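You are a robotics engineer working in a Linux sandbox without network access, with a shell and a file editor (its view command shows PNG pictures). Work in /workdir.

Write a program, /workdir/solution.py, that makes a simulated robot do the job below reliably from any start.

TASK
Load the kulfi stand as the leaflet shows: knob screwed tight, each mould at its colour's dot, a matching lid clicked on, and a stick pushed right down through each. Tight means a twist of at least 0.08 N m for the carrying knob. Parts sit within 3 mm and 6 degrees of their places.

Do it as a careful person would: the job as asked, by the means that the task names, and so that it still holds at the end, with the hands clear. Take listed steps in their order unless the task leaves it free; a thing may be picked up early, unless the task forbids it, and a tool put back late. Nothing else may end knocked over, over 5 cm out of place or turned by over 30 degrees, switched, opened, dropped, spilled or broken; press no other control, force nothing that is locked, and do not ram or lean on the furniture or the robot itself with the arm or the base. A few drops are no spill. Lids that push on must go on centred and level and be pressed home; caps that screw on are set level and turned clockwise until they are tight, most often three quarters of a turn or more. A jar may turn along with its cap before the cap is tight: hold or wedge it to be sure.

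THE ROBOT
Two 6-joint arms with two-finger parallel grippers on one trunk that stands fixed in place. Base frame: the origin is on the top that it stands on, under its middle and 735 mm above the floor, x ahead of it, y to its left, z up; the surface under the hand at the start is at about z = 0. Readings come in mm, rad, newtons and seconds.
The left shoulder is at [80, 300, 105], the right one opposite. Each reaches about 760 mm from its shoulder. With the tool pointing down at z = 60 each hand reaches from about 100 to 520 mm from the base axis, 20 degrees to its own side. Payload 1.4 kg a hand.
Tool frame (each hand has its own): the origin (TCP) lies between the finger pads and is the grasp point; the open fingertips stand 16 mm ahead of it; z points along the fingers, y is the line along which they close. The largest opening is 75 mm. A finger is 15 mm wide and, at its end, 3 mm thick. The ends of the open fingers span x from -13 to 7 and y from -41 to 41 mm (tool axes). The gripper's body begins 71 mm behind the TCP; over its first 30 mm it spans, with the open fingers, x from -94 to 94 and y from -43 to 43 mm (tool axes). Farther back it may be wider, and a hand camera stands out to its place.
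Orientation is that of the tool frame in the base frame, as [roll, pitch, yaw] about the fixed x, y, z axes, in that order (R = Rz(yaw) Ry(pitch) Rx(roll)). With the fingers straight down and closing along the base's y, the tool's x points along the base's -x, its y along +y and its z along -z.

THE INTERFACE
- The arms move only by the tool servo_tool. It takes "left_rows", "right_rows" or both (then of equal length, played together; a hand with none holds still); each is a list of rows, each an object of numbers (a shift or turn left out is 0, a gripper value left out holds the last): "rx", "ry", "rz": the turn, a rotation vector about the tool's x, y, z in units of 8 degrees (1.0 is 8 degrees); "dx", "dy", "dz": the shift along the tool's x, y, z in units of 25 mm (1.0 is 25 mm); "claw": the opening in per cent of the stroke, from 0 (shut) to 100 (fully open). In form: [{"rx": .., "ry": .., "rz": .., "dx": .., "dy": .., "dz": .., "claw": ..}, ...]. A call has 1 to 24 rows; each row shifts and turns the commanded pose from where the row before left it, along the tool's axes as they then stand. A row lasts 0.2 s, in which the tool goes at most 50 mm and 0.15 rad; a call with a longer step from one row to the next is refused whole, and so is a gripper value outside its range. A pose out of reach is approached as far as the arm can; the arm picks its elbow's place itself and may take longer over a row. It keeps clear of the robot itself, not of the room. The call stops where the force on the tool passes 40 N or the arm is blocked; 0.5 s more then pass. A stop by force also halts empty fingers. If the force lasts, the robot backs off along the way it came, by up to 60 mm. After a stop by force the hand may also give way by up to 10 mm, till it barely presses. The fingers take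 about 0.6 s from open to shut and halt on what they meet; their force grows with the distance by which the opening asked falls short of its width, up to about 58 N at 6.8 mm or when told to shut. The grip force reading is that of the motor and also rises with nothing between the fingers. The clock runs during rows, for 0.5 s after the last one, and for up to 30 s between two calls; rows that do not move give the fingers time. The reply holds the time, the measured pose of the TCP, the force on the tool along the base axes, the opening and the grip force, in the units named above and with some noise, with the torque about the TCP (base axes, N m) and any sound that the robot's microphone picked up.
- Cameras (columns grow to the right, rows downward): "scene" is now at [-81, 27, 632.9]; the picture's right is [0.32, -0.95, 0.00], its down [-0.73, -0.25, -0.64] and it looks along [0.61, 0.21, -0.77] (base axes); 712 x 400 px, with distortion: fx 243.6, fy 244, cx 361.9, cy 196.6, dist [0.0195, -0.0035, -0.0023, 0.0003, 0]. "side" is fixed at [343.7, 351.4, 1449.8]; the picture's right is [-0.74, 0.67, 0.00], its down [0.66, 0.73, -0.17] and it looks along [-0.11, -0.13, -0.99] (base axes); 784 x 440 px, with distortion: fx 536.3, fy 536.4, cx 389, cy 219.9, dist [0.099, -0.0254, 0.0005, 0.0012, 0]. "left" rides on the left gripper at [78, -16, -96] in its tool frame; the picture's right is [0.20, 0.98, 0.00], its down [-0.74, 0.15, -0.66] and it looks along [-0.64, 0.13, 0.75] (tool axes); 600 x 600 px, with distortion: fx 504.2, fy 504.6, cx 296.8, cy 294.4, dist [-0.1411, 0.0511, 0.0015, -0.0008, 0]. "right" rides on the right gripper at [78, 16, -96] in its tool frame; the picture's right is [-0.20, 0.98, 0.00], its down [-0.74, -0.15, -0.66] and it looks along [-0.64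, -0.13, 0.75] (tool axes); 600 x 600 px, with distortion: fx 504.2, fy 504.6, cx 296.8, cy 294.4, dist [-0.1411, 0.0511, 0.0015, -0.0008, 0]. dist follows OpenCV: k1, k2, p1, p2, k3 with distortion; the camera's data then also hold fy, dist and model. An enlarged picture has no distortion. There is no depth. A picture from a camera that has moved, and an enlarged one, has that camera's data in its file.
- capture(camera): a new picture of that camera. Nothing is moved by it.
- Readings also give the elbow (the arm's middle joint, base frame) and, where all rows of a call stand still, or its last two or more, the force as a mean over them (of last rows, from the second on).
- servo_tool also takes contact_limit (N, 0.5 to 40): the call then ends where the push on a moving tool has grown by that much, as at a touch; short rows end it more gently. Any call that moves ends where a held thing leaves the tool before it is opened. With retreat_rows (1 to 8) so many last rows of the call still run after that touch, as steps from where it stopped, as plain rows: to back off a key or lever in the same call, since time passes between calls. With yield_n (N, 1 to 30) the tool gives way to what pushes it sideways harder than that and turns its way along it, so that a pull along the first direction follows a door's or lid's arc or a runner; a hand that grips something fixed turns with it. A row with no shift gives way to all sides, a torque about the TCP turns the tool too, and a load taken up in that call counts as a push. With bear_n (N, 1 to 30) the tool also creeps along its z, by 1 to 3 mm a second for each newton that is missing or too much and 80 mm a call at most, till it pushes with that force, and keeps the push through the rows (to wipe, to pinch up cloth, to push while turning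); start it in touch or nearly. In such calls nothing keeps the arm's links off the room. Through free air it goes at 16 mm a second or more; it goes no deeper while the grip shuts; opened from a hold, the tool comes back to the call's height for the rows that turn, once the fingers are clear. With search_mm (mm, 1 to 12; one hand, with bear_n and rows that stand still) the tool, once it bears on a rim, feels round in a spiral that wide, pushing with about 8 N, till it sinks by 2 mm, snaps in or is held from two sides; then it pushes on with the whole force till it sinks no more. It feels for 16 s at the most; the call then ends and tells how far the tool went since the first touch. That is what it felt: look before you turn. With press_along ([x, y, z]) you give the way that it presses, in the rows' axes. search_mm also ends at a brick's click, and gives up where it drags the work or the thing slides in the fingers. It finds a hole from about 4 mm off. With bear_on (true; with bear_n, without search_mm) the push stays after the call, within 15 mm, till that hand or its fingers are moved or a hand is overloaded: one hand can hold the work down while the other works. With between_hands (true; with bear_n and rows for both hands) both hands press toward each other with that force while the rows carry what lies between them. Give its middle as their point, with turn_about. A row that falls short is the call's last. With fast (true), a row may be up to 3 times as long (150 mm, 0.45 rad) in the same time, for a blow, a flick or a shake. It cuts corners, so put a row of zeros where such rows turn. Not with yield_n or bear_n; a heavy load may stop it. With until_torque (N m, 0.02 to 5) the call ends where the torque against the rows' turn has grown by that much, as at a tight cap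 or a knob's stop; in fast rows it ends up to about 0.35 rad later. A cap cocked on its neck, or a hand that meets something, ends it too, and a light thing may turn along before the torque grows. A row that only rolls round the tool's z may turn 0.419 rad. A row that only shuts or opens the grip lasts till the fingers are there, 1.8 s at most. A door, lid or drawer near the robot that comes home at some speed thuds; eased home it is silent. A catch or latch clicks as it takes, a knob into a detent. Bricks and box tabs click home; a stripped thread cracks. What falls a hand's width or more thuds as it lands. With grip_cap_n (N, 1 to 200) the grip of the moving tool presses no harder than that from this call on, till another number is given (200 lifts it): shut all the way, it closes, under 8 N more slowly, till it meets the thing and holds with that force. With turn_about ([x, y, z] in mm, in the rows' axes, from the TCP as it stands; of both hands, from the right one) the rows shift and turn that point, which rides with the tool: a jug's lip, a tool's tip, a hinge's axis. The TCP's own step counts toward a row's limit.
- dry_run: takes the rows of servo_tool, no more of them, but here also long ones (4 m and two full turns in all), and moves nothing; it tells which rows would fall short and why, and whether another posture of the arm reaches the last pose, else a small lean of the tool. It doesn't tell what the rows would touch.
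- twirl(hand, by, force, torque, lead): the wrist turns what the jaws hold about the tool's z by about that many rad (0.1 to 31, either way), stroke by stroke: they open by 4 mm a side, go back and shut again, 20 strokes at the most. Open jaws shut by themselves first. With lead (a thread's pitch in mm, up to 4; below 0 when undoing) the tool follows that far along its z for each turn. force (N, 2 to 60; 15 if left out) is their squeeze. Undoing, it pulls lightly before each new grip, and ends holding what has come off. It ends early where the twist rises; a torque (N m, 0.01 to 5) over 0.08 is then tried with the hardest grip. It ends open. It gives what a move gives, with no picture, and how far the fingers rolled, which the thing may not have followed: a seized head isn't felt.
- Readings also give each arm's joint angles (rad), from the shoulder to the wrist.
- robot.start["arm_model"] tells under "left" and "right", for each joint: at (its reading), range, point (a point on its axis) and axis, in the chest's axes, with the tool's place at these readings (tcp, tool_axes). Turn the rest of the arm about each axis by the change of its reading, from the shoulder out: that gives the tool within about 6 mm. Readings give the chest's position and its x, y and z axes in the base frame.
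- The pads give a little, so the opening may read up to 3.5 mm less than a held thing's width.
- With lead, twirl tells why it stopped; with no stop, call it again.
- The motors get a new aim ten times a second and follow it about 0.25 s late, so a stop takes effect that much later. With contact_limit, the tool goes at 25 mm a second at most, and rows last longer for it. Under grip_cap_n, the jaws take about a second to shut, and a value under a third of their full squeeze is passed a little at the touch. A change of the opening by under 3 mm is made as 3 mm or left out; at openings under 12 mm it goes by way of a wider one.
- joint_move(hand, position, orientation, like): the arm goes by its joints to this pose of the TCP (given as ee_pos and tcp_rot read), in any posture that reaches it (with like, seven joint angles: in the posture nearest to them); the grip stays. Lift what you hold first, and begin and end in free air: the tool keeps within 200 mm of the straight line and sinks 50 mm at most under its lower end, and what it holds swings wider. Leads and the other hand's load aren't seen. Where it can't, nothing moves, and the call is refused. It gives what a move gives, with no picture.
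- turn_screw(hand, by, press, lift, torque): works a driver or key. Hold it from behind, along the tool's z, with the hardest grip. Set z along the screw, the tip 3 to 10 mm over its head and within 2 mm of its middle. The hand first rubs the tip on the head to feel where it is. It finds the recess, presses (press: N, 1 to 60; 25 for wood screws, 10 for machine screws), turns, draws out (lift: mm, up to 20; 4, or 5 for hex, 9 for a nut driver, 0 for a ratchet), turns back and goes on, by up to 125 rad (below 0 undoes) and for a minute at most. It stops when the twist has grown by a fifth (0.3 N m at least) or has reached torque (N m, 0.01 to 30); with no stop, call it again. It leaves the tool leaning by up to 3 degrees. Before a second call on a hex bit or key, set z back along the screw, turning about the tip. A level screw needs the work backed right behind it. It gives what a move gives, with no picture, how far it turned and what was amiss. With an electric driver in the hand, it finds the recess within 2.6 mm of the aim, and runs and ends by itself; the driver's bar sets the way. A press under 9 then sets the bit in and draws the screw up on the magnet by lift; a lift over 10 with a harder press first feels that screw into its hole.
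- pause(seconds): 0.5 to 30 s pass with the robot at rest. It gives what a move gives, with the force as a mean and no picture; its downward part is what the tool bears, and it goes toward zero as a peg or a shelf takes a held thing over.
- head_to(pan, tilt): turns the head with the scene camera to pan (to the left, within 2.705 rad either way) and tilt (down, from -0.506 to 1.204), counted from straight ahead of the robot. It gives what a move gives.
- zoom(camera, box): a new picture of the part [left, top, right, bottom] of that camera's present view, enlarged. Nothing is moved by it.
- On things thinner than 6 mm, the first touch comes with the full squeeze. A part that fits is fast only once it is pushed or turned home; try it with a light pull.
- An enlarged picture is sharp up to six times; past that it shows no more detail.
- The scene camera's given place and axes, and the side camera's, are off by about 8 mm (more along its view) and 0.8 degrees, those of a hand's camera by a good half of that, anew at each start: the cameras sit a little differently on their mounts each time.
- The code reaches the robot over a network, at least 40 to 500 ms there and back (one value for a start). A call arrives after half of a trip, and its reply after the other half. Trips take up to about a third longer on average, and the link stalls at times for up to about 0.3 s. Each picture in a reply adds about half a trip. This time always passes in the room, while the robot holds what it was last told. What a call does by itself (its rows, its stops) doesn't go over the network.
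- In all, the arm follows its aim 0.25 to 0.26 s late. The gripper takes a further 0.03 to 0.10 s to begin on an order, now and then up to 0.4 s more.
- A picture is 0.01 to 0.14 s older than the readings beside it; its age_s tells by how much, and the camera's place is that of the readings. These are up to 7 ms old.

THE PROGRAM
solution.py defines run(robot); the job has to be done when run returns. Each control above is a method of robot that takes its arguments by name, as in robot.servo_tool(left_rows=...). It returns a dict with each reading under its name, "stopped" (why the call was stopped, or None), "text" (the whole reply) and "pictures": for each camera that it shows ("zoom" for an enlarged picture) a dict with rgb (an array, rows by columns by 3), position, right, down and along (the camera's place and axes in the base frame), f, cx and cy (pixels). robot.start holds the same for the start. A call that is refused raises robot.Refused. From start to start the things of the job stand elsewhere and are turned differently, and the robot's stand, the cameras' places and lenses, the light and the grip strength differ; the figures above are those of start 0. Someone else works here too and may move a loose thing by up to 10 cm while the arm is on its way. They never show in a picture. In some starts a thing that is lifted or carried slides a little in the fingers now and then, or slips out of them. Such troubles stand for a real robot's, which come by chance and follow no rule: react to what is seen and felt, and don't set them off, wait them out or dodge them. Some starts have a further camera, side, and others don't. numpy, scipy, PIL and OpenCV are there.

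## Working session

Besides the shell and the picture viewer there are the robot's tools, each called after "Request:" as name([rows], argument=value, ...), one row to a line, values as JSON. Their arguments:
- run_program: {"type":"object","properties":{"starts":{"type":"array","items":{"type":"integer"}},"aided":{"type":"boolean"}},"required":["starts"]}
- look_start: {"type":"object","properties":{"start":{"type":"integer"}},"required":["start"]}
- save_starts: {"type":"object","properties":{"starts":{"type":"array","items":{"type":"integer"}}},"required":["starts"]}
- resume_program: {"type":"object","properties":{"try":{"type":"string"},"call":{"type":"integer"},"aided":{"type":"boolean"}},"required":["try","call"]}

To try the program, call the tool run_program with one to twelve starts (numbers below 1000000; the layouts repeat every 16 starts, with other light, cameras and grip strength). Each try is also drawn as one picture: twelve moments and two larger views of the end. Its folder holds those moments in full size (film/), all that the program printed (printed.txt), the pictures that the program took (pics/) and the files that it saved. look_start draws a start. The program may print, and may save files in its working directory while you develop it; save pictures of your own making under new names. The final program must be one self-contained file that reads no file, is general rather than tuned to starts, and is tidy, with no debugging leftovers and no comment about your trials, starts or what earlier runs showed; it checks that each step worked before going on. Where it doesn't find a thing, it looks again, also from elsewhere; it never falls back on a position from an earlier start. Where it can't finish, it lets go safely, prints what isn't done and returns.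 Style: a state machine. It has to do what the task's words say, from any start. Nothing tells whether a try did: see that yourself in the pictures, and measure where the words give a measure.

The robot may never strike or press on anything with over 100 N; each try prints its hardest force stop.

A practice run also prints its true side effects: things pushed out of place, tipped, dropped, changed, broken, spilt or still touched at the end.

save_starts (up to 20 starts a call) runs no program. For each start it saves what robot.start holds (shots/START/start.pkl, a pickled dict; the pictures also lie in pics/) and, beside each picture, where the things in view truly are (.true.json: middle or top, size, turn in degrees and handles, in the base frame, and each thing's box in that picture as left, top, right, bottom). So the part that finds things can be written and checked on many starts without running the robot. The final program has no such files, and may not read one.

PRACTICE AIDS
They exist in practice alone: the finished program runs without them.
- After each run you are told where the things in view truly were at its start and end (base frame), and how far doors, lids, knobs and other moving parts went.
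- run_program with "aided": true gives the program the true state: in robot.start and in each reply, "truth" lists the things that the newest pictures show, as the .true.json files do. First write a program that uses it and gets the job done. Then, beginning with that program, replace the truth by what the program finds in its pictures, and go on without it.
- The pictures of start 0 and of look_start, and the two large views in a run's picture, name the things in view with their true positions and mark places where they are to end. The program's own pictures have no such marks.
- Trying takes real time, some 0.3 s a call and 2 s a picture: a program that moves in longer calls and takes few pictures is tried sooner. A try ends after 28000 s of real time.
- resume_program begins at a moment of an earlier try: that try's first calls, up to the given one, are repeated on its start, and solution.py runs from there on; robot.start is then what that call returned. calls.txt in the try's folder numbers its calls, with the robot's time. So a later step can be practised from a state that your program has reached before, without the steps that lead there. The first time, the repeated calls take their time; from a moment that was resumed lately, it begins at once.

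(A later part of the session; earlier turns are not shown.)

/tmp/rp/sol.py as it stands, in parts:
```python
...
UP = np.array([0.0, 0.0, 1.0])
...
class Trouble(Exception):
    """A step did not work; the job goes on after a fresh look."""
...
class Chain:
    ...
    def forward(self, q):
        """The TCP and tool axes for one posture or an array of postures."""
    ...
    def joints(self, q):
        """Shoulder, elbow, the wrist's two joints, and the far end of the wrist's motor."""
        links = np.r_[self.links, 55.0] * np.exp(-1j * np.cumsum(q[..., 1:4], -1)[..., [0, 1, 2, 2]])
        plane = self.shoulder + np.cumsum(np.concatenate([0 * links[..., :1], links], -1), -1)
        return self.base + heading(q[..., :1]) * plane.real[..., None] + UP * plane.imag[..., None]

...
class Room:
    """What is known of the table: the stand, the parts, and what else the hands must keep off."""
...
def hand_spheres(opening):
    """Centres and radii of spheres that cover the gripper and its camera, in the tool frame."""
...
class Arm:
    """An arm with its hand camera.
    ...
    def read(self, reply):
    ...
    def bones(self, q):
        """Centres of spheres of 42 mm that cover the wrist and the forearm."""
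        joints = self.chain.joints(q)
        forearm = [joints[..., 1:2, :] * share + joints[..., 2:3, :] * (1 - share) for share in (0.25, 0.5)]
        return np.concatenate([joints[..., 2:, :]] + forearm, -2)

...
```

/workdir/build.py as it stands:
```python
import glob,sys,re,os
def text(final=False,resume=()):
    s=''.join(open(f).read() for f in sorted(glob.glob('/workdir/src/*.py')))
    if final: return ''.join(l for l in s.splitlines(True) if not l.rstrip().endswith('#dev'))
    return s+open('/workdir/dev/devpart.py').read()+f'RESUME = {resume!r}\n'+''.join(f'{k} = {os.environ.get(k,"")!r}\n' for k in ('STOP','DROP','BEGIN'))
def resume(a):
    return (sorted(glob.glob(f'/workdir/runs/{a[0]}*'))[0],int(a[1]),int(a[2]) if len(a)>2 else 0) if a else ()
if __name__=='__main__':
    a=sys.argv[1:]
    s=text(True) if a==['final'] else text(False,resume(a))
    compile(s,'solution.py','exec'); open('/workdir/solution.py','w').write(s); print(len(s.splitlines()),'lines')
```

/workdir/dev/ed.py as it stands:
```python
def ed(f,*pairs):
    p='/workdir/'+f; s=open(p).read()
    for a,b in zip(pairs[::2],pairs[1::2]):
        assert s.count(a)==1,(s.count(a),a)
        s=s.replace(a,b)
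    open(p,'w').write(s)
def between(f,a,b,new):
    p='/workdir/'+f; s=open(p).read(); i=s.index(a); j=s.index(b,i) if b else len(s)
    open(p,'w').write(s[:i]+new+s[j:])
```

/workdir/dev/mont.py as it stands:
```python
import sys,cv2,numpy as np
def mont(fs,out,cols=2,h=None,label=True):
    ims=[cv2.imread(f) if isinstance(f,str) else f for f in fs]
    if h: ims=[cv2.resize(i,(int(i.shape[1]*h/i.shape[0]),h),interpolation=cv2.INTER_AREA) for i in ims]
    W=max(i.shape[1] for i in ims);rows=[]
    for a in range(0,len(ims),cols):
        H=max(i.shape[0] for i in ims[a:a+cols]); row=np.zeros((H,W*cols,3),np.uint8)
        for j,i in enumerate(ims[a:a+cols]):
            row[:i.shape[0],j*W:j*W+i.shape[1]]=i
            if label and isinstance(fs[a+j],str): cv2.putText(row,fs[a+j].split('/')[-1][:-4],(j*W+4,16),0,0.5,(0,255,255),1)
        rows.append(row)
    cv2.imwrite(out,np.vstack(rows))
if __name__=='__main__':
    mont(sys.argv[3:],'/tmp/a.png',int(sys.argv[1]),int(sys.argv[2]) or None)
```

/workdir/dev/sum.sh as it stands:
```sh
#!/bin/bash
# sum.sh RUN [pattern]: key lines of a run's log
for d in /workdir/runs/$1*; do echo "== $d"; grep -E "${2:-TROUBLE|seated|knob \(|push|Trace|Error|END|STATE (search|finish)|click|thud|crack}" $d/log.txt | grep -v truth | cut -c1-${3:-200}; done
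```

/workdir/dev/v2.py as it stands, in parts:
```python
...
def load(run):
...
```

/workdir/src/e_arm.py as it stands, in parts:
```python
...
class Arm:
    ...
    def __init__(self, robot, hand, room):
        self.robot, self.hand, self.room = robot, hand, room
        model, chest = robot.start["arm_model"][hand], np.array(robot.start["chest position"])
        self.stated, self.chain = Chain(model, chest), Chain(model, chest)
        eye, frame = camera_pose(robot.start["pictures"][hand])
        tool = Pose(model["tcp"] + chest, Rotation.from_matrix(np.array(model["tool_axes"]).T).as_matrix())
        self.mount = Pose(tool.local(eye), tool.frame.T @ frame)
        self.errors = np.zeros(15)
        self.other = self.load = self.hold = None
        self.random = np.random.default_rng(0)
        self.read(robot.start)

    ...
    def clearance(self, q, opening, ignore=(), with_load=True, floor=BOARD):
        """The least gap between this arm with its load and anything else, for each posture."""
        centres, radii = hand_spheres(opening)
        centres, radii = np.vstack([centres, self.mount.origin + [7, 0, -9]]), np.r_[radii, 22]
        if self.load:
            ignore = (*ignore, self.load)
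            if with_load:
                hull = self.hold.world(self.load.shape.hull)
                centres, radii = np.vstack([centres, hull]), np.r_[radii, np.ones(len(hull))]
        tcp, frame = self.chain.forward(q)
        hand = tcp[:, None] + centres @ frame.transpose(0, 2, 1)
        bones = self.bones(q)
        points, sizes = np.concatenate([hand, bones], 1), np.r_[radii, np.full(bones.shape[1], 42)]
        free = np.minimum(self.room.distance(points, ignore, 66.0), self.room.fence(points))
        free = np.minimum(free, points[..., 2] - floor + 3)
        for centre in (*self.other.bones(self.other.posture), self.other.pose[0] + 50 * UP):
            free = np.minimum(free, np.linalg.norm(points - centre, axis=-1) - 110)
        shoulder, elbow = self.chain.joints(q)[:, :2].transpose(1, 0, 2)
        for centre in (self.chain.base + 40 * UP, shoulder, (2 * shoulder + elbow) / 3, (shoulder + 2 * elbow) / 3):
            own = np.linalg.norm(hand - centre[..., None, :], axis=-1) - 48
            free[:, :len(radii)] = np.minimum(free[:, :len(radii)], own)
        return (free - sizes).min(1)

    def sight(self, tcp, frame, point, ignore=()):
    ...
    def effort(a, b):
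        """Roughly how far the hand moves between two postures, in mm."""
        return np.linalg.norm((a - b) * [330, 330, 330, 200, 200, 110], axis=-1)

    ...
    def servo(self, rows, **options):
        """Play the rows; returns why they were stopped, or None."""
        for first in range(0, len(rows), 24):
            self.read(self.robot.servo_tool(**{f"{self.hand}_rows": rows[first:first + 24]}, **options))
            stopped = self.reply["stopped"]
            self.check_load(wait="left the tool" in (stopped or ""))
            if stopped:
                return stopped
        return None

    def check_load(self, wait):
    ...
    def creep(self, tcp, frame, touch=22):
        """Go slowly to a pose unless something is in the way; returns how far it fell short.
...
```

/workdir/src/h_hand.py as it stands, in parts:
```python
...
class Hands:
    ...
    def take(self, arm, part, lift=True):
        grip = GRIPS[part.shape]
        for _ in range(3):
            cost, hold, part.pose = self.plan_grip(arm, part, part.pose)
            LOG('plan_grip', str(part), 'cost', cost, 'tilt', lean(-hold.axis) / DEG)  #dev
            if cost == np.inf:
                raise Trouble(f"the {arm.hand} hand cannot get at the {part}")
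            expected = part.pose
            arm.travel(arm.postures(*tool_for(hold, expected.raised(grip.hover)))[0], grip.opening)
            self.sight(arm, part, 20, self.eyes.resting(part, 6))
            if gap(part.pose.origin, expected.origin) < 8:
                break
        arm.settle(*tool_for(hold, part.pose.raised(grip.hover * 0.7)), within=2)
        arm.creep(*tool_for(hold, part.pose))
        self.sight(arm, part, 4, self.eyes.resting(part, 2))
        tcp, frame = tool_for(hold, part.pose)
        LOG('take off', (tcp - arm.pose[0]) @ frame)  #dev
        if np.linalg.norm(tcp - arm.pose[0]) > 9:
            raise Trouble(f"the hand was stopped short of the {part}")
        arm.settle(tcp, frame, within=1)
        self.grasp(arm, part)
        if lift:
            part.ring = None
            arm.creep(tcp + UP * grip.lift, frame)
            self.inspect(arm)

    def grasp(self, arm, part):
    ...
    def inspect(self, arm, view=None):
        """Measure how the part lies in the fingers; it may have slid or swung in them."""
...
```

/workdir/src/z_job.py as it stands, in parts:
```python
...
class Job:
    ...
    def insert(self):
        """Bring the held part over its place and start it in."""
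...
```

```bash
cd /workdir && cat > dev/w4.py <<'E'
exec(open('/workdir/dev/w0.py').read())
out,st=pickle.load(open('/workdir/runs/020_start9/dry.pkl','rb')); ok,bad=pickle.load(open('/workdir/cache/dry.pkl','rb'))
class R: pass
rb=R(); rb.start=st; arm=Arm(rb,'left',Room())
c,r=hand_spheres(75); c,r=np.vstack([c,arm.mount.origin+[7,0,-9]]),np.r_[r,22]
def pts(q):
    tcp,fr=arm.chain.forward(q); return tcp[:,None]+c@fr.transpose(0,2,1)
def own(q):
    hand=pts(q); sh,el=arm.chain.joints(q)[:,:2].transpose(1,0,2)
    return np.array([(np.linalg.norm(hand-ce[...,None,:],axis=-1)-48-r).min(1) for ce in (arm.chain.base+40*UP,sh,(2*sh+el)/3,(sh+2*el)/3)]).T
a,b=own(ok).min(1),own(bad).min(1)
def trunk(q,cx):
    h=pts(q); d=(np.hypot(h[...,0]-cx,h[...,1])-r).min(1); B=arm.bones(q); return np.minimum(d,(np.hypot(B[...,0]-cx,B[...,1])-42).min(1))
for cx in (-40,-20,0,20):
    ta,tb=trunk(ok,cx),trunk(bad,cx)
    print(cx,'ok',np.percentile(ta,[0,1,2,5]),'bad(trunk)',np.sort(tb[b>20]).round())
tb=trunk(bad,0); sel=tb>75
print(np.sort(b[sel]).round())
B=own(bad)[sel]; print(B[np.argsort(-b[sel])][:25].round())
print(arm.chain.base, arm.chain.shoulder)
E
python3 dev/w4.py
```

```text
-40 ok [20.54 52.51 64.64 80.98] bad(trunk) [-23. -14. -12.  -8.  -1.  -1.   1.   4.   5.   7.  11.  12.  14.  17.  19.  28.  28.  29.  33.  38.  39.  40.  46.  48.  61.  67.  69. 110. 186. 239. 297. 381. 414.]
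-20 ok [11.48 37.37 49.57 66.95] bad(trunk) [-28. -22. -20. -19. -17. -14.  -7.  -6.  -5.  -4.   2.   2.   9.  10.  11.  12.  13.  14.  18.  19.  20.  24.  28.  36.  43.  47.  66. 107. 171. 234. 291. 377. 408.]
0 ok [-1.54 23.78 34.61 53.47] bad(trunk) [-37. -33. -29. -21. -19. -14. -11.  -9.  -8.  -6.  -5.  -5.  -4.  -3.  -2.  -1.   0.   1.   6.   8.   8.  18.  20.  28.  28.  32.  66.  97. 157. 229. 286. 374. 403.]
20 ok [-20.18  10.06  20.13  40.48] bad(trunk) [-33. -24. -23. -22. -22. -21. -21. -21. -19. -18. -12.  -7.  -6.  -6.  -6.  -5.  -5.  -3.  -2.  -1.   2.   9.  16.  19.  20.  41.  68.  84. 144. 226. 282. 372. 399.]
[-28. -27. -24. -22. -22. -22. -20. -19. -19. -17. -17. -17. -16. -16. -16. -16. -16. -15. -15. -15. -15. -15. -14. -14. -14. -14. -13. -13. -13. -13. -13. -13. -13. -13. -12. -12. -12. -12. -12.
 -12. -12. -12. -12. -11. -11. -11. -11. -11. -11. -11. -10. -10. -10. -10. -10. -10. -10. -10. -10. -10. -10.  -9.  -9.  -9.  -8.  -8.  -8.  -8.  -8.  -8.  -8.  -8.  -8.  -7.  -7.  -7.  -7.  -7.
  -6.  -6.  -6.  -6.  -6.  -6.  -6.  -5.  -5.  -5.  -5.  -5.  -5.  -5.  -4.  -4.  -4.  -3.  -3.  -2.  -2.  -0.  -0.   0.   1.   2.   2.   3.   3.   3.   4.   4.   5.   5.   5.   5.   5.   6.   7.
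   8.   9.  11.  11.  12.  12.  13.  14.  15.  16.  17.  19.  19.  20.  25.  30.  35.  36.  42.]
[[ 50.  42.  92. 162.]
 [ 50.  36.  54. 118.]
 [ 48.  35.  85. 153.]
 [ 55.  30.  54. 120.]
 [ 46.  25.  47. 114.]
 [ 41.  20.  72. 130.]
 [ 44.  19.  60.  98.]
 [ 22.  19.  77. 149.]
 [ 51.  17.  30.  96.]
 [ 32.  16.  82. 154.]
 [ 37.  15.  78. 147.]
 [ 14.  19.  72. 139.]
 [ 40.  17.  13.  72.]
 [ 59.  12.  56. 130.]
 [ 43.  12.  75. 137.]
 [ 36.  11.  42. 115.]
 [ 56.  11.  57. 132.]
 [ 46.   9.  46. 122.]
 [ 38.   8.  10.  79.]
 [ 52.  21.   7.  68.]
 [ 40.   6.  37.  91.]
 [ 28.   5.  75. 145.]
 [ 56.   6.   5.  74.]
 [ 32.   5.  48. 101.]
 [ 36.   5.  69. 123.]]
[ 60.1 299.9   0. ] (20.000961177205475+105j)
```

```bash
cd /workdir && python3 - <<'E'
import sys; sys.path.insert(0,'dev')
from ed import *
ed('src/e_arm.py',
"own = np.linalg.norm(hand - centre[..., None, :], axis=-1) - 48\n",
"own = np.linalg.norm(hand - centre[..., None, :], axis=-1) - 60\n",
"        return (free - sizes).min(1)\n",
"        return np.min([(free - sizes).min(1)] + [self.effort(q, barred) - 25 for barred in self.barred], 0)\n",
"        self.other = self.load = self.hold = None\n",
"        self.other = self.load = self.hold = None\n        self.barred = []        # postures where the robot would not go on, to spare itself\n",
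"""            if stopped:
                return stopped
        return None
""","""            if "would meet the robot" in self.reply["text"]:
                self.barred.append(self.posture)
                raise Trouble(f"the {self.hand} arm comes too near the robot itself")
            if stopped:
                return stopped
        return None
""")
ed('src/h_hand.py',"""            arm.creep(tcp + UP * grip.lift, frame)
            self.inspect(arm)
""","""            arm.creep(tcp + UP * grip.lift, frame)
            self.inspect(arm)
""")
E
grep -h "would meet" runs/*/log.txt | cut -c1-420 | head -5; grep -h "out of reach" runs/*/log.txt | grep -v "would meet" | cut -c1-420 | head -5; python3 build.py
```

```text
406|760    servo l 7 {'contact_limit': 22} [92.5, 424.5, 41.5] F [0.2, 1.0, 0.9] T [-0.06, 0.04, 0.02] o 58.2 0.0  left hand out of reach, approached as far as the arm can: row 4 (row 4: the arm would meet the robot's body; short by 5.0 mm and 0.0 rad)
468|865    servo l 7 {'contact_limit': 22} [91.8, 424.7, 42.3] F [-0.4, -0.1, 0.5] T [-0.04, 0.04, -0.05] o 58.0 0.0  left hand out of reach, approached as far as the arm can: row 3 (row 3: the arm would meet the robot's body; short by 4.0 mm and 0.0 rad)
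484|895    servo l 7 {'contact_limit': 22} [92.6, 425.8, 41.1] F [-0.5, -0.3, 1.0] T [-0.05, -0.01, 0.03] o 58.0 0.0  left hand out of reach, approached as far as the arm can: row 4 (row 4: the arm would meet the robot's body; short by 5.0 mm and 0.0 rad)
500|924    servo l 7 {'contact_limit': 22} [92.7, 425.1, 39.9] F [0.9, 0.2, 0.1] T [-0.06, 0.05, -0.01] o 58.0 0.0  left hand out of reach, approached as far as the arm can: row 4 (row 4: the arm would meet the robot's body; short by 5.0 mm and 0.0 rad)
516|954    servo l 7 {'contact_limit': 22} [91.6, 425.1, 42.4] F [0.5, -0.2, 1.2] T [-0.04, 0.01, 0.02] o 58.0 0.1  left hand out of reach, approached as far as the arm can: row 4 (row 4: the arm would meet the robot's body; short by 5.0 mm and 0.0 rad)
1|1    servo r 3  [397.6, -296.8, 148.6] F [-3.1, -0.4, -2.4] T [0.02, -0.04, -0.01] o 74.9 0.0  right hand out of reach, approached as far as the arm can: row 3 (row 3: joint 4 at its end (1 is at the shoulder); short by 11.0 mm and 0.0 rad)
2157 lines
```

Request:
run_program(starts=[2,4], aided=true)

```text
start 2: the program ran to its end; ended at 1881 s after 1341 calls; force stops 0; side effects: none; picture: runs/021_start2/film.png
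truly, at the start (base frame, mm): pista kulfi mould middle [262.0, 442.0, 57.0], turned -90.0 degrees; bamboo stick middle [208.0, -335.0, 70.0], turned -90.0 degrees; mango kulfi mould middle [188.0, 361.0, 57.0], turned -90.0 degrees; bamboo stick middle [278.0, -335.0, 70.0], turned -90.0 degrees; rose kulfi mould middle [337.0, 442.0, 57.0], turned -90.0 degrees; bamboo stick middle [348.0, -335.0, 70.0], turned -90.0 degrees; pista kulfi mould middle [338.0, 362.0, 57.0], turned -90.0 degrees; bamboo stick middle [228.0, -385.0, 70.0], turned -90.0 degrees; mango kulfi mould middle [187.0, 441.0, 57.0], turned -90.0 degrees; bamboo stick middle [298.0, -385.0, 70.0], turned -90.0 degrees; rose kulfi mould middle [263.0, 362.0, 57.0], turned -90.0 degrees; bamboo stick middle [368.0, -385.0, 70.0], turned -90.0 degrees; carrying knob middle [373.0, -70.0, 29.0], turned -90.0 degrees; mould lid middle [264.0, 187.0, 21.0], turned -90.0 degrees; mould lid middle [342.0, 272.0, 21.0], turned -90.0 degrees; mould lid middle [184.0, 271.0, 21.0], turned -90.0 degrees
truly, at the end (base frame, mm): pista kulfi mould middle [272.0, -251.0, 63.0], turned 171.0 degrees; bamboo stick middle [231.0, -144.0, 101.0], turned -1.0 degrees; mango kulfi mould middle [334.0, -228.0, 63.0], turned 11.0 degrees; bamboo stick middle [293.0, -121.0, 101.0], turned -83.0 degrees; rose kulfi mould middle [221.0, -209.0, 63.0], turned 123.0 degrees; bamboo stick middle [271.0, -252.0, 101.0], turned -65.0 degrees; pista kulfi mould middle [293.0, -120.0, 63.0], turned 179.0 degrees; bamboo stick middle [343.0, -162.0, 101.0], turned -43.0 degrees; mango kulfi mould middle [231.0, -144.0, 63.0], turned 45.0 degrees; bamboo stick middle [334.0, -228.0, 101.0], turned -27.0 degrees; rose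 kulfi mould middle [343.0, -162.0, 63.0], turned 109.0 degrees; bamboo stick middle [222.0, -209.0, 101.0], turned -51.0 degrees; carrying knob middle [282.0, -186.0, 147.0], turned -106.0 degrees; mould lid middle [293.0, -120.0, 107.0], turned -75.0 degrees; mould lid middle [231.0, -144.0, 107.0], turned 137.0 degrees; mould lid middle [343.0, -162.0, 107.0], turned 95.0 degrees
verify: the stick is not home
verify: the stick is not home
verify: the stick is not home
fetch: the stick is not seen where it was
verify: the stick is not home
verify: the stick is not home
verify: the stick is not home
verify: the stick is not home
verify: the stick is not home
verify: the stick is not home
verify: the stick is not home
verify: the stick is not home
verify: the stick is not home
verify: the stick is not home
verify: the stick is not home
verify: the stick is not home
Not done: 6 x stick.

start 4: the program ran to its end; ended at 1972 s after 1361 calls; force stops 0; side effects: none; picture: runs/021_start4/film.png
truly, at the start (base frame, mm): pista kulfi mould middle [288.0, 455.0, 57.0], turned -90.0 degrees; bamboo stick middle [208.0, -335.0, 70.0], turned -90.0 degrees; mango kulfi mould middle [213.0, 375.0, 57.0], turned -90.0 degrees; bamboo stick middle [278.0, -335.0, 70.0], turned -90.0 degrees; rose kulfi mould middle [363.0, 455.0, 57.0], turned -90.0 degrees; bamboo stick middle [348.0, -335.0, 70.0], turned -90.0 degrees; pista kulfi mould middle [363.0, 375.0, 57.0], turned -90.0 degrees; bamboo stick middle [228.0, -385.0, 70.0], turned -90.0 degrees; mango kulfi mould middle [213.0, 455.0, 57.0], turned -90.0 degrees; bamboo stick middle [298.0, -385.0, 70.0], turned -90.0 degrees; rose kulfi mould middle [288.0, 375.0, 57.0], turned -90.0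 degrees; carrying knob middle [373.0, -70.0, 29.0], turned -90.0 degrees; mould lid middle [289.0, 189.0, 21.0], turned -144.0 degrees; mould lid middle [367.0, 285.0, 21.0], turned -90.0 degrees; mould lid middle [198.0, 231.0, 21.0], turned 135.0 degrees; mould lid middle [365.0, 156.0, 21.0], turned 172.0 degrees
truly, at the end (base frame, mm): pista kulfi mould middle [282.0, -255.0, 63.0], turned 151.0 degrees; bamboo stick middle [282.0, -255.0, 101.0], turned -45.0 degrees; mango kulfi mould middle [339.0, -223.0, 63.0], turned 27.0 degrees; bamboo stick middle [339.0, -223.0, 101.0], turned -39.0 degrees; rose kulfi mould middle [225.0, -221.0, 63.0], turned 113.0 degrees; bamboo stick middle [226.0, -155.0, 101.0], turned -40.0 degrees; pista kulfi mould middle [284.0, -123.0, 63.0], turned 101.0 degrees; bamboo stick middle [341.0, -157.0, 101.0], turned -50.0 degrees; mango kulfi mould middle [226.0, -155.0, 63.0], turned 38.0 degrees; bamboo stick middle [285.0, -123.0, 101.0], turned -71.0 degrees; rose kulfi mould middle [341.0, -157.0, 63.0], turned 116.0 degrees; bamboo stick middle [225.0, -222.0, 101.0], turned -56.0 degrees; carrying knob middle [283.0, -189.0, 147.0], turned 178.0 degrees; mould lid middle [284.0, -123.0, 107.0], turned 162.0 degrees; mould lid middle [226.0, -155.0, 107.0], turned 111.0 degrees; mould lid middle [341.0, -157.0, 107.0], turned 57.0 degrees
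fetch: the green mould slipped out of the fingers
fetch: the orange mould slipped out of the fingers
fetch: the green mould is not seen where it was
fetch: the green mould is not seen in the fingers
verify: the stick is not home
verify: the stick is not home
verify: the stick is not home
fetch: the stick is not seen where it was
verify: the stick is not home
verify: the stick is not home
verify: the stick is not home
verify: the stick is not home
verify: the stick is not home
verify: the stick is not home
verify: the stick is not home
verify: the stick is not home
Not done: 6 x stick.
```

```bash
cd /workdir; dev/sum.sh 021_start2 "TROUBLE|seated|push|lowered|entered|END" 170 | sed -n 1,140p
```

```text
== /workdir/runs/021_start2
98|132 entered [ 1.07 -0.33  5.95]
218|400 seated knob True (1.3273391839317445, -0.5857729345211453, 0.010886778346129652)
265|459 entered [-2.25  0.4  13.89]
270|465 seated pink mould True (2.1536402701944954, -1.2773577272940457, 0.01605878103140818)
306|518 entered [-1.42 -1.48 12.81]
313|525 seated green mould True (1.555559619225272, -1.1713267358118884, 0.012544012659042387)
353|585 entered [ 0.75  2.87 13.43]
360|592 seated orange mould True (1.3744666615984331, -0.5580453130759366, 0.017840717617497427)
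405|652 entered [ 1.59  3.06 14.65]
413|660 seated orange mould True (2.1113388202215067, -0.6107178217353209, 0.015807152200597897)
453|720 entered [-0.99 -0.79 10.89]
460|727 seated green mould True (0.8489938081081226, -0.4487126306621576, 0.019312772662794037)
506|789 entered [-0.72 -1.72 12.59]
512|796 seated pink mould True (2.838831385060518, -0.7871169707970864, 0.02362593023459133)
558|851 entered [0.51 0.1  4.51]
560|854 after push True (3.0861950099639657, 2.285709870331992, 0.03941242334318787)
563|858 seated pink lid True (2.0953004703393527, 1.3496701979575754, 0.002160379864498634)
601|906 entered [0.92 0.64 3.78]
603|908 after push True (3.2216487392733155, 2.3891412368854112, 0.042355270023111805)
606|912 seated green lid True (0.3481810067543983, 0.7927089808762062, 0.0025193092038839075)
657|973 entered [1.17 0.5  7.64]
660|992 entered [ 2.13 -0.57  3.58]
662|995 after push True (1.430585065047705, -0.19135065381733796, 0.09449102611140037)
665|999 seated orange lid True (0.41108650628517523, -0.6866826002601343, 0.003348329030994427)
707|1049 entered [-0.31 -0.51  3.61]
709|1052 after push True (4.298793113312721, 1.5339824923836858, 0.03276406624544256)
712|1056 seated orange lid True (0.2790994499395798, 0.6690539236759001, 0.009487525190729007)
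754|1111 entered [0.61 0.38 5.12]
756|1114 after push True (1.7262335593527436, -0.21601211047611102, 0.045744044229845654)
759|1117 seated green lid True (1.3223325031797257, 0.4652634424873412, 0.006529481302640262)
797|1167 entered [-0.16 -0.7   4.84]
799|1171 after push True (1.816494503962749, 0.6250625544979194, 0.052129736521775834)
802|1174 seated pink lid True (2.4110033284130328, 0.742324442679319, 0.004313847333230933)
821|1194 entered [-0.59 -0.05 58.81]
821|1194 STATE push
822|1196 lowered (1.100841032160763, 34.74548143294197, 0.002039628399967165)
823|1198 lowered (1.227454642104816, 9.78136022606364, 0.005666912707762343)
825|1201 after push (2.384850198109044, 10.37640927218176, 0.06470663019097153)
828|1204 seated stick True (1.0678803518525082, 10.76341874645604, 0.0611998974639092)
830|1208 seated stick True (0.6610118431322234, 9.443311248550842, 0.0038264407254386497)
832|1213 seated stick True (1.055706000072366, 9.006721538034071, 0.005393721755579044)
834|1218 seated stick True (0.8751597120337796, 8.663705382978648, 0.007659585575038495)
834|1218 TROUBLE the stick is not home
860|1251 entered [ 0.12  0.14 59.88]
860|1251 STATE push
861|1252 lowered (0.8182180746541186, 35.12706348040274, 0.002017858439851324)
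862|1254 lowered (0.19429635038014387, 9.970112977775884, 0.007125504755919546)
864|1258 after push (3.1178752767210023, 10.870810318669186, 0.04918027700825915)
867|1261 seated stick True (1.386374198583545, 10.915073278365725, 0.04215936421674045)
871|1269 seated stick True (0.5371181266649456, 8.138811943476057, 0.024951107611141683)
874|1275 seated stick True (0.5079486056886409, 10.420961229684295, 0.023611901616356193)
876|1277 seated stick True (0.5424560181129465, 10.168540356888542, 0.027819315516510398)
876|1277 TROUBLE the stick is not home
915|1315 entered [ 0.67  0.49 59.25]
915|1315 STATE push
916|1317 lowered (1.2696966110448134, 36.04452351892877, 0.0009554240026507368)
917|1319 lowered (0.8066225596263413, 10.905360717649316, 0.007640906572391236)
919|1322 after push (3.5902826396432483, 11.670337352050637, 0.07045036541907441)
922|1325 seated stick True (2.5121088961353046, 10.171138895078968, 0.0692524219050591)
924|1327 seated stick True (2.4930288554173976, 9.28338894420881, 0.06979638292228421)
927|1333 seated stick True (3.651502645965122, 9.355303810565246, 0.06633374547975661)
930|1339 seated stick True (1.8872107641173577, 10.4978250885098, 0.04649939730180838)
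930|1339 TROUBLE the stick is not home
940|1354 TROUBLE the stick is not seen where it was
960|1390 STATE push
969|1401 lowered (3.319264082838971, 8.988521899923029, 0.030349121711418493)
971|1404 after push (1.9035398481898982, 9.383825939361074, 0.07203382027139679)
974|1407 seated stick True (1.9019098771587613, 9.184603822628262, 0.06814815592280107)
976|1410 seated stick True (4.215593628220553, 10.86398361481237, 0.06370511896502735)
978|1413 seated stick True (0.951029018878428, 11.229617726993126, 0.014271497285305064)
980|1417 seated stick True (3.165078095623249, 10.26833651825244, 0.010047389320925568)
980|1417 TROUBLE the stick is not home
988|1429 STATE push
996|1438 lowered (2.565534226132447, 9.844379849596663, 0.020710776122122784)
998|1441 after push (1.2647794144536766, 10.478182400565856, 0.06817039151419782)
1001|1444 seated stick True (0.8071843472233927, 10.358039854091118, 0.057437974674813846)
1006|1455 seated stick True (0.1671816531585325, 10.247407654470095, 0.03324530886412462)
1008|1459 seated stick True (0.5276238273493786, 11.069881362188553, 0.008344039275616106)
1008|1459 TROUBLE the stick is not home
1018|1471 STATE push
1026|1480 lowered (2.4947025760719646, 10.679928272534596, 0.020991457872379462)
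1028|1483 after push (1.7886167949112346, 11.646781636173586, 0.06204951727888366)
1031|1486 seated stick True (2.6758250394734424, 11.381123279876732, 0.047529653587510184)
1033|1487 seated stick True (1.6962814739269518, 12.033616875522384, 0.04287679418214471)
1036|1494 seated stick True (3.4311962170586927, 9.098267419330597, 0.03292439677871304)
1039|1500 seated stick True (1.1086888044972372, 10.942579011450988, 0.021254666675829138)
1039|1500 TROUBLE the stick is not home
1069|1536 entered [ 0.49  0.35 62.12]
1069|1536 STATE push
1070|1538 lowered (1.3294729464767887, 34.63230071250146, 0.000709523857703709)
1071|1540 lowered (0.7767702274289278, 9.772358867201277, 0.0059739427407038605)
1073|1543 after push (3.039318018184201, 10.061592418766239, 0.07713226697980771)
1076|1546 seated stick True (0.7891678194503906, 10.414276341945737, 0.07794027727743894)
1078|1550 seated stick True (0.4555079572075956, 8.794844485601672, 0.05762389203791997)
1080|1555 seated stick True (0.8477790447585093, 10.802099318123453, 0.028092008240346914)
1082|1558 seated stick True (0.46515639578636303, 10.996927982649098, 0.021785288524985378)
1082|1558 TROUBLE the stick is not home
1117|1593 entered [ 4.52 -0.43 59.03]
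1117|1593 STATE push
1118|1595 lowered (1.1872654676664, 35.834184732594366, 0.0088333942038169)
1119|1597 lowered (1.4791320696265293, 9.150433880897495, 0.010592526469693038)
1121|1600 after push (4.604221845017082, 9.092564268819899, 0.07543890816279154)
1124|1603 seated stick True (0.30651301943241993, 10.008631701480738, 0.08156017192635184)
1127|1606 seated stick True (1.9184035962967478, 13.714127231921736, 0.06850223977158541)
1129|1608 seated stick True (0.596563794804463, 11.956648869592726, 0.05617033067593519)
1131|1610 seated stick True (0.7365042600608716, 11.894879411645519, 0.05546063874261481)
1131|1610 TROUBLE the stick is not home
1161|1644 entered [ 0.68 -0.36 59.87]
1161|1644 STATE push
1162|1646 lowered (0.6830968261166694, 35.802563452442826, 0.0008912831344118474)
1163|1648 lowered (0.24238673531773244, 10.867194981870796, 0.009128375711672394)
1165|1651 after push (5.001149519849239, 10.589031676379705, 0.0868649583988193)
1168|1654 seated stick True (2.4492492075420373, 10.107030765799905, 0.08369126191411494)
1170|1656 seated stick True (2.365336433368482, 10.56154805529907, 0.08398078597559645)
1172|1658 seated stick True (1.143883869363716, 11.656433650539299, 0.06261550117477754)
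1174|1660 seated stick True (1.8052770379341165, 11.023529235182423, 0.054823918549962915)
1174|1660 TROUBLE the stick is not home
1182|1670 STATE push
1190|1679 lowered (0.9070992036121655, 10.365110860165487, 0.005360377028528379)
1192|1682 after push (1.5259591085502544, 10.464257898409315, 0.06350810289219937)
1195|1686 seated stick True (2.757084395947967, 11.249382948844499, 0.06032811214098386)
1197|1688 seated stick True (1.698897565038919, 12.270222215779583, 0.05828254804687247)
1199|1690 seated stick True (2.286745508317899, 12.079070583567017, 0.04936101084777658)
1201|1691 seated stick True (2.238456978230152, 11.737600689550064, 0.049620635118672006)
1201|1691 TROUBLE the stick is not home
1209|1702 STATE push
1216|1711 lowered (3.8362870396670488, 10.542266707463483, 0.03150826159433307)
1218|1714 after push (3.459468696901375, 10.379023239339432, 0.07686678097155923)
1221|1717 seated stick True (2.0156125615411646, 10.20033419708463, 0.07602179691465909)
1223|1719 seated stick True (2.273972220998366, 11.005685615819743, 0.0628428649925374)
1225|1722 seated stick True (1.519064201243471, 10.840090357481785, 0.041897113382613205)
1227|1724 seated stick True (2.3042514725877647, 9.9872414186773, 0.03632269221137834)
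1227|1724 TROUBLE the stick is not home
1235|1735 STATE push
1244|1746 lowered (0.9925116010639649, 11.596365337906207, 0.019017024016202092)
1246|1749 after push (3.0971280239699768, 12.63319887730232, 0.05794258017450788)
1249|1752 seated stick True (1.9129508515358395, 8.398696252096528, 0.05725813151333655)
1251|1756 seated stick True (1.743480581267441, 6.706681648138911, 0.01600466186066903)
1253|1760 seated stick True (0.6330090755684668, 8.58859446263267, 0.006122281495364383)
```

View /workdir/runs/021_start2/film.png

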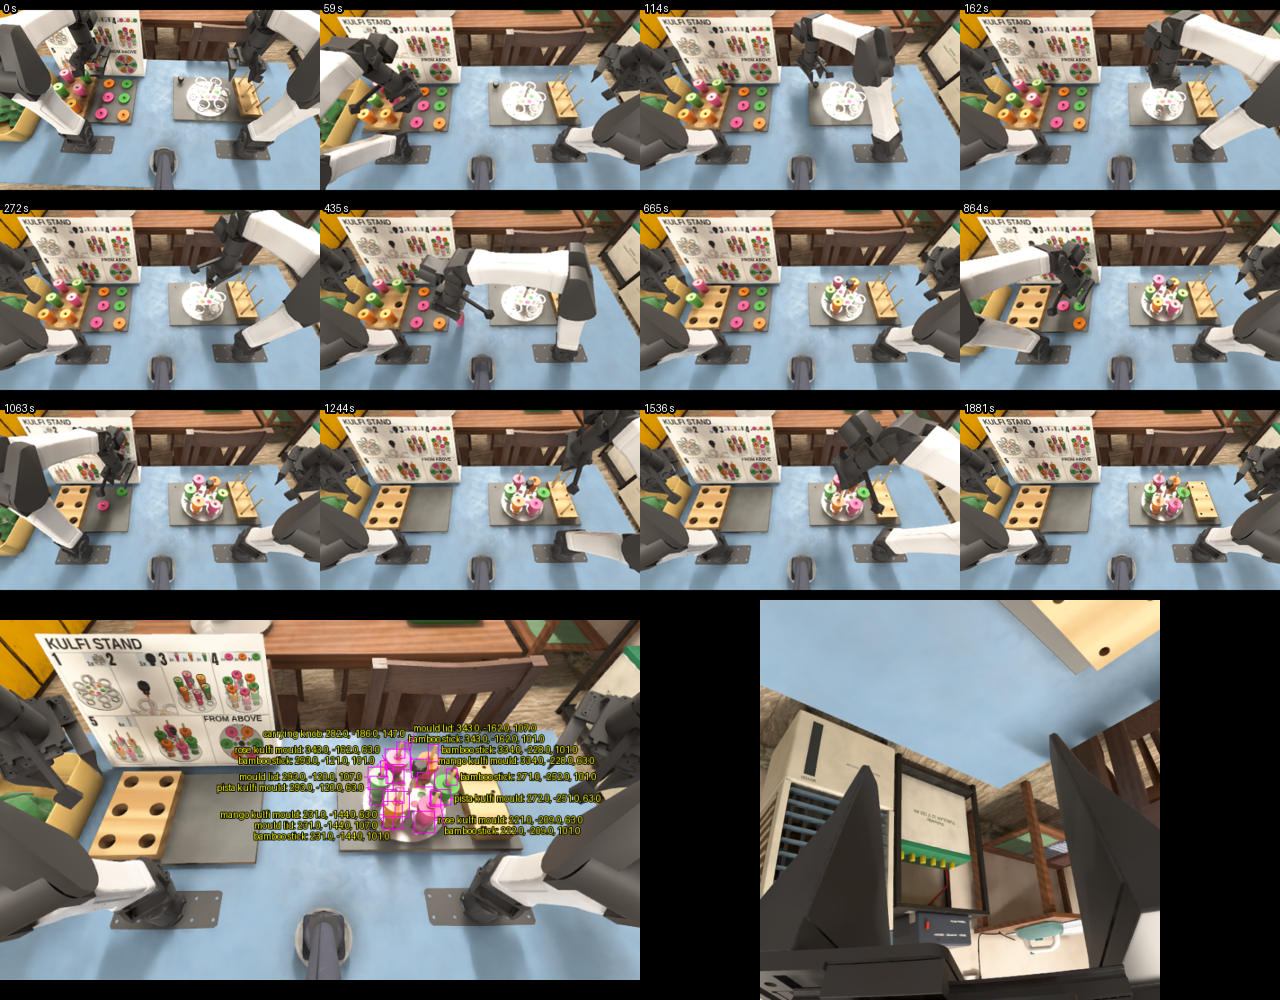

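```bash
cd /workdir && ls runs/021_start2 runs/021_start2/film; awk -F'|' '$1>=815 && $1<=828' runs/021_start2/log.txt | grep -v "see \|settle" | cut -c1-330; python3 - <<'E'
import pickle
f=open('/workdir/runs/021_start2/rec.pkl','rb'); R=[]
while True:
    try: R.append(pickle.load(f))
    except Exception: break
for r in R[::-1]:
    if r[2].get('truth'):
        for t in r[2]['truth'][:16]:
            if 'stick' in t['name'] or 'knob' in t['name']: print(t)
        break
print(R[824][2]['text'])
E
```

```text
runs/021_start2:
calls.txt
film
film.png
log.txt
pics
printed.txt
rec.pkl
sight.pkl
snaps
solution.py

runs/021_start2/film:
00_0s.png
01_59s.png
02_114s.png
03_162s.png
04_272s.png
05_435s.png
06_665s.png
07_864s.png
08_1063s.png
09_1244s.png
10_1536s.png
11_1881s.png
815|1191    servo r 5  [341.7, -163.1, 232.0] F [-5.3, -5.3, -7.5] T [0.09, -0.06, 0.1] o 5.5 51.9  
815|1191      truth bamboo stick (341.0, -162.0, 185.0) 1 
816|1191 hold [-2.13 -0.08  3.37] [-26.44  -0.12 -50.83]
818|1192    servo r 1  [342.7, -163.2, 227.0] F [3.1, 2.3, 3.4] T [-0.01, 0.04, 0.01] o 5.5 52.0  
818|1192      truth bamboo stick (341.0, -161.0, 180.0) 1 
819|1192 hold [-2.28 -0.33  3.51] [-26.74  -0.19 -50.67]
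819|1192 centre [ 0.12  0.52 88.5 ] 0.4
820|1194    servo r 7 {'contact_limit': 22} [341.2, -163.2, 196.9] F [-0.1, -1.2, 0.0] T [0.03, 0.06, 0.06] o 5.5 52.0  
820|1194      truth bamboo stick (340.0, -163.0, 150.0) 1 
820|1194      truth rose kulfi mould (342.0, -162.0, 63.0) 1 
820|1194      truth mould lid (341.0, -163.0, 107.0) 1 
821|1194 hold [-2.15 -0.25  3.23] [-26.59  -0.17 -50.75]
821|1194 entered [-0.59 -0.05 58.81]
821|1194 STATE choose
821|1194 STATE push
822|1196    servo r 6 {'contact_limit': 22} [342.1, -164.6, 172.8] F [2.8, 1.2, 1.7] T [-0.09, 0.03, -0.01] o 5.5 52.0  
822|1196      truth bamboo stick (341.0, -163.0, 126.0) 1 
822|1196      truth mould lid (342.0, -163.0, 107.0) 1 
822|1196 lowered (1.100841032160763, 34.74548143294197, 0.002039628399967165)
823|1198    servo r 7 {'contact_limit': 22} [342.2, -164.7, 147.8] F [5.4, 5.0, 4.5] T [-0.1, 0.09, -0.1] o 5.5 51.9  
823|1198      truth bamboo stick (341.0, -163.0, 101.0) 1 
823|1198 lowered (1.227454642104816, 9.78136022606364, 0.005666912707762343)
824|1200    servo r 8 {'bear_n': 15, 'press_along': [0.4687163683568717, 0.0009183172587275484, 0.8833482454432968]} [344.1, -164.8, 145.9] F [-3.5, -0.8, 13.8] T [-0.11, 0.48, 0.0] o 5.6 52.2  
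824|1200      truth bamboo stick (278.0, -334.0, 70.0) 0 
824|1200      truth bamboo stick (343.0, -163.0, 100.0) 1 
824|1200      truth mould lid (343.0, -162.0, 107.0) 0 
825|1201    servo r 4 {'contact_limit': 0.5} [343.2, -165.6, 148.1] F [-0.7, 0.3, 0.7] T [-0.02, 0.05, 0.01] o 5.5 51.9 stopped in row 1 (right hand): the force on the tool changed by as muc stopped in row 1 (right hand): the force on the tool changed by as much as was asked; the commanded pose now lies on the row's line, as far
825|1201      truth bamboo stick (342.0, -163.0, 101.0) 1 
825|1201 after push (2.384850198109044, 10.37640927218176, 0.06470663019097153)
826|1202    servo r 1  [343.5, -165.1, 148.2] F [-0.4, -0.7, 0.8] T [-0.05, 0.08, 0.0] o 18.5 0.0  
826|1202      truth bamboo stick (343.0, -162.0, 101.0) 0 
827|1204    servo r 8 {'contact_limit': 22} [343.7, -165.6, 175.3] F [0.6, -0.2, -4.1] T [0.06, -0.14, -0.02] o 18.5 0.1  
827|1204 STATE verify
828|1204 seated stick True (1.0678803518525082, 10.76341874645604, 0.0611998974639092)
{'name': 'bamboo stick', 'centre': [231.0, -144.0, 101.0], 'size': [7.0, 7.0, 115.0], 'yaw': -1.0, 'tilt': 0, 'foot_top_z': [43.0, 158.0]}
{'name': 'bamboo stick', 'centre': [293.0, -121.0, 101.0], 'size': [7.0, 7.0, 115.0], 'yaw': -83.0, 'tilt': 0, 'foot_top_z': [43.0, 158.0]}
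{'name': 'bamboo stick', 'centre': [271.0, -252.0, 101.0], 'size': [7.0, 7.0, 115.0], 'yaw': -65.0, 'tilt': 0, 'foot_top_z': [43.0, 158.0]}
{'name': 'bamboo stick', 'centre': [343.0, -162.0, 101.0], 'size': [7.0, 7.0, 115.0], 'yaw': -43.0, 'tilt': 0, 'foot_top_z': [43.0, 158.0]}
{'name': 'bamboo stick', 'centre': [334.0, -228.0, 101.0], 'size': [7.0, 7.0, 115.0], 'yaw': -27.0, 'tilt': 0, 'foot_top_z': [43.0, 158.0]}
{'name': 'bamboo stick', 'centre': [222.0, -209.0, 101.0], 'size': [7.0, 7.0, 115.0], 'yaw': -51.0, 'tilt': 0, 'foot_top_z': [43.0, 158.0]}
{'name': 'carrying knob', 'centre': [282.0, -186.0, 147.0], 'size': [30.0, 30.0, 34.0], 'yaw': -106.0, 'tilt': 0, 'foot_top_z': [130.0, 164.0]}
time: 1200.3
left_ee_pos: [238.5, 410.3, 204.1]
left_tcp_rot: [-3.054, 0.351, -2.492]
left_ft_force: [1.0, -1.1, 0.8]
left_mean force: [0.59, -0.28, 0.13]
left_wrist_torque: [0.01, 0.0, 0.02]
left_opening: 60.8
left_grasp_force: 0.1
left_joint angles: [-0.62, -0.339, 0.0, 1.784, 1.344, 1.494, 0.028]
left_elbow: [5.0, 261.1, 354.0]
right_ee_pos: [344.1, -164.8, 145.9]
right_tcp_rot: [3.138, 0.537, 3.105]
right_ft_force: [-3.5, -0.8, 13.8]
right_mean force: [0.93, 1.39, 12.78]
right_wrist_torque: [-0.11, 0.48, 0.0]
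right_opening: 5.6
right_grasp_force: 52.2
right_joint angles: [0.524, -0.122, 0.0, 1.892, 0.902, 1.845, 0.494]
right_elbow: [48.9, -305.9, 367.1]
right joints allow a turn about the tool's z of: [1.571, -2.618]
chest position: [0.0, -0.1, 104.9]
chest axes: [[1.0, 0.0, 0.0001], [0.0, 1.0, -0.0001], [-0.0001, 0.0001, 1.0]]
head pan, tilt: [0.0, 0.998]
```

```bash
cd /workdir && ls pics | head -20; ls cache; ls runs | head -12; grep -n "leaflet" -r dev/*.py | head
```

```text
017_start0.pkl
017_start1.pkl
017_start10.pkl
017_start13.pkl
017_start14.pkl
017_start3.pkl
017_start5.pkl
017_start8.pkl
018_start2_210.pkl
018_start9_402.pkl
dry.pkl
002_start8
003_start2
004_start2
005_start15
005_start2
005_start7
006_start9
007_start1
008_start1
009_start1
009_start12
009_start7
dev/at.py:15:    D=dict(stand=P(room.stand),parts=[(p.shape.name,p.colour,P(p.pose),p.ring,p.done,p.lost) for p in room.parts],holders=[(b.low,b.high) for b in room.holders],leaflet=room.leaflet,basket=room.basket,bare=room.bare,
dev/devpart.py:31:             holders=[(b.low, b.high) for b in room.holders], leaflet=room.leaflet, basket=room.basket, bare=np.packbits(room.bare),
dev/devpart.py:40:    room.holders = [Box(*b) for b in D['holders']]; room.leaflet, room.basket = D['leaflet'], D['basket']
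dev/v1.py:14:  holders=[(b.low,b.high) for b in job.room.holders],leaflet=job.room.leaflet,basket=job.room.basket,bare=job.room.bare,truth=list(m.DEV['alltruth'].values()),views=[])
dev/v2.py:9:    room.holders=[Box(*b) for b in D['holders']]; room.leaflet,room.basket,room.bare=D['leaflet'],D['basket'],D['bare']
dev/v7.py:3:print(A[0].chain.base,A[1].chain.base,room.leaflet,room.basket)
```

```bash
cd /workdir && python3 - <<'E'
import cv2,glob,numpy as np
fs=sorted(glob.glob('shots/*/pics/*_left.png'))
print(fs[:3],len(fs))
ims=[cv2.resize(cv2.imread(f),(300,300),interpolation=cv2.INTER_AREA) for f in fs[:4]]
f=cv2.imread('runs/021_start2/film/11_1881s.png'); print(f.shape)
h,w=f.shape[:2]
c=f[0:int(h*.45),int(w*.05):int(w*.45)]
cv2.imwrite('/tmp/a.png',cv2.resize(c,None,fx=3,fy=3,interpolation=cv2.INTER_CUBIC))
E
ls runs/002_start8/pics runs/003_start2/pics | head -40
```

```text
['shots/0/pics/000_left.png', 'shots/1/pics/000_left.png', 'shots/10/pics/000_left.png'] 16
(400, 640, 3)
runs/002_start8/pics:
000_left.json
000_left.png
000_right.json
000_right.png
000_scene.json
000_scene.png
000_side.json
000_side.png
001_zoom.json
001_zoom.png
002_zoom.json
002_zoom.png
003_zoom.json
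003_zoom.png
004_zoom.json
004_zoom.png
005_zoom.json
005_zoom.png
006_zoom.json
006_zoom.png

runs/003_start2/pics:
000_left.json
000_left.png
000_right.json
000_right.png
000_scene.json
000_scene.png
000_side.json
000_side.png
```

View /tmp/a.png

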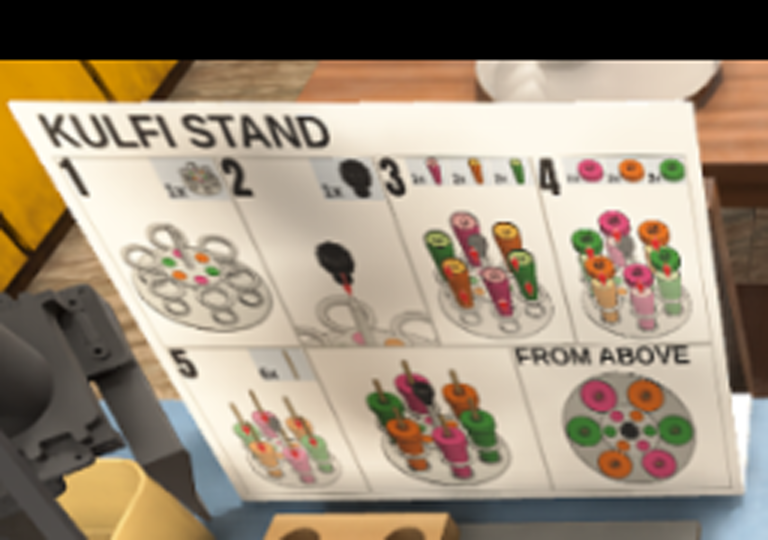

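```bash
cd /workdir && python3 - <<'E'
import cv2,glob,numpy as np
fs=sorted(glob.glob('runs/002_start8/pics/*_zoom.png'))[:12]+sorted(glob.glob('runs/003_start2/pics/*_zoom.png'))[:12]
ims=[cv2.putText(cv2.resize(cv2.imread(f),(200,130),interpolation=cv2.INTER_AREA),f[5:8]+f[-13:-9],(2,14),0,0.5,(0,255,255),1) for f in fs]
ims+=[ims[0]*0]*(-len(ims)%6)
cv2.imwrite('/tmp/a.png',np.vstack([np.hstack(ims[i:i+6]) for i in range(0,len(ims),6)]))
E
```

```text
(no output)
```

View /tmp/a.png

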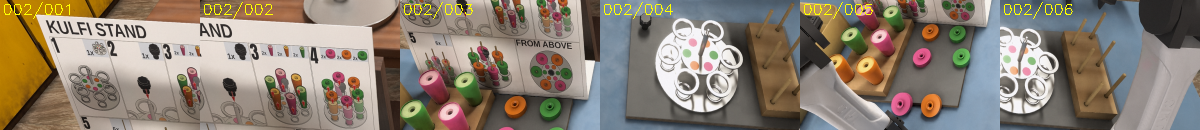

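```bash
cd /workdir && python3 - <<'E'
import cv2
f=cv2.imread('runs/002_start8/pics/003_zoom.png'); h,w=f.shape[:2]; print(f.shape)
c=f[int(h*.25):int(h*.75),int(w*.25):int(w*.65)]
cv2.imwrite('/tmp/a.png',cv2.resize(c,None,fx=3,fy=3,interpolation=cv2.INTER_CUBIC))
E
```

```text
(398, 712, 3)
```

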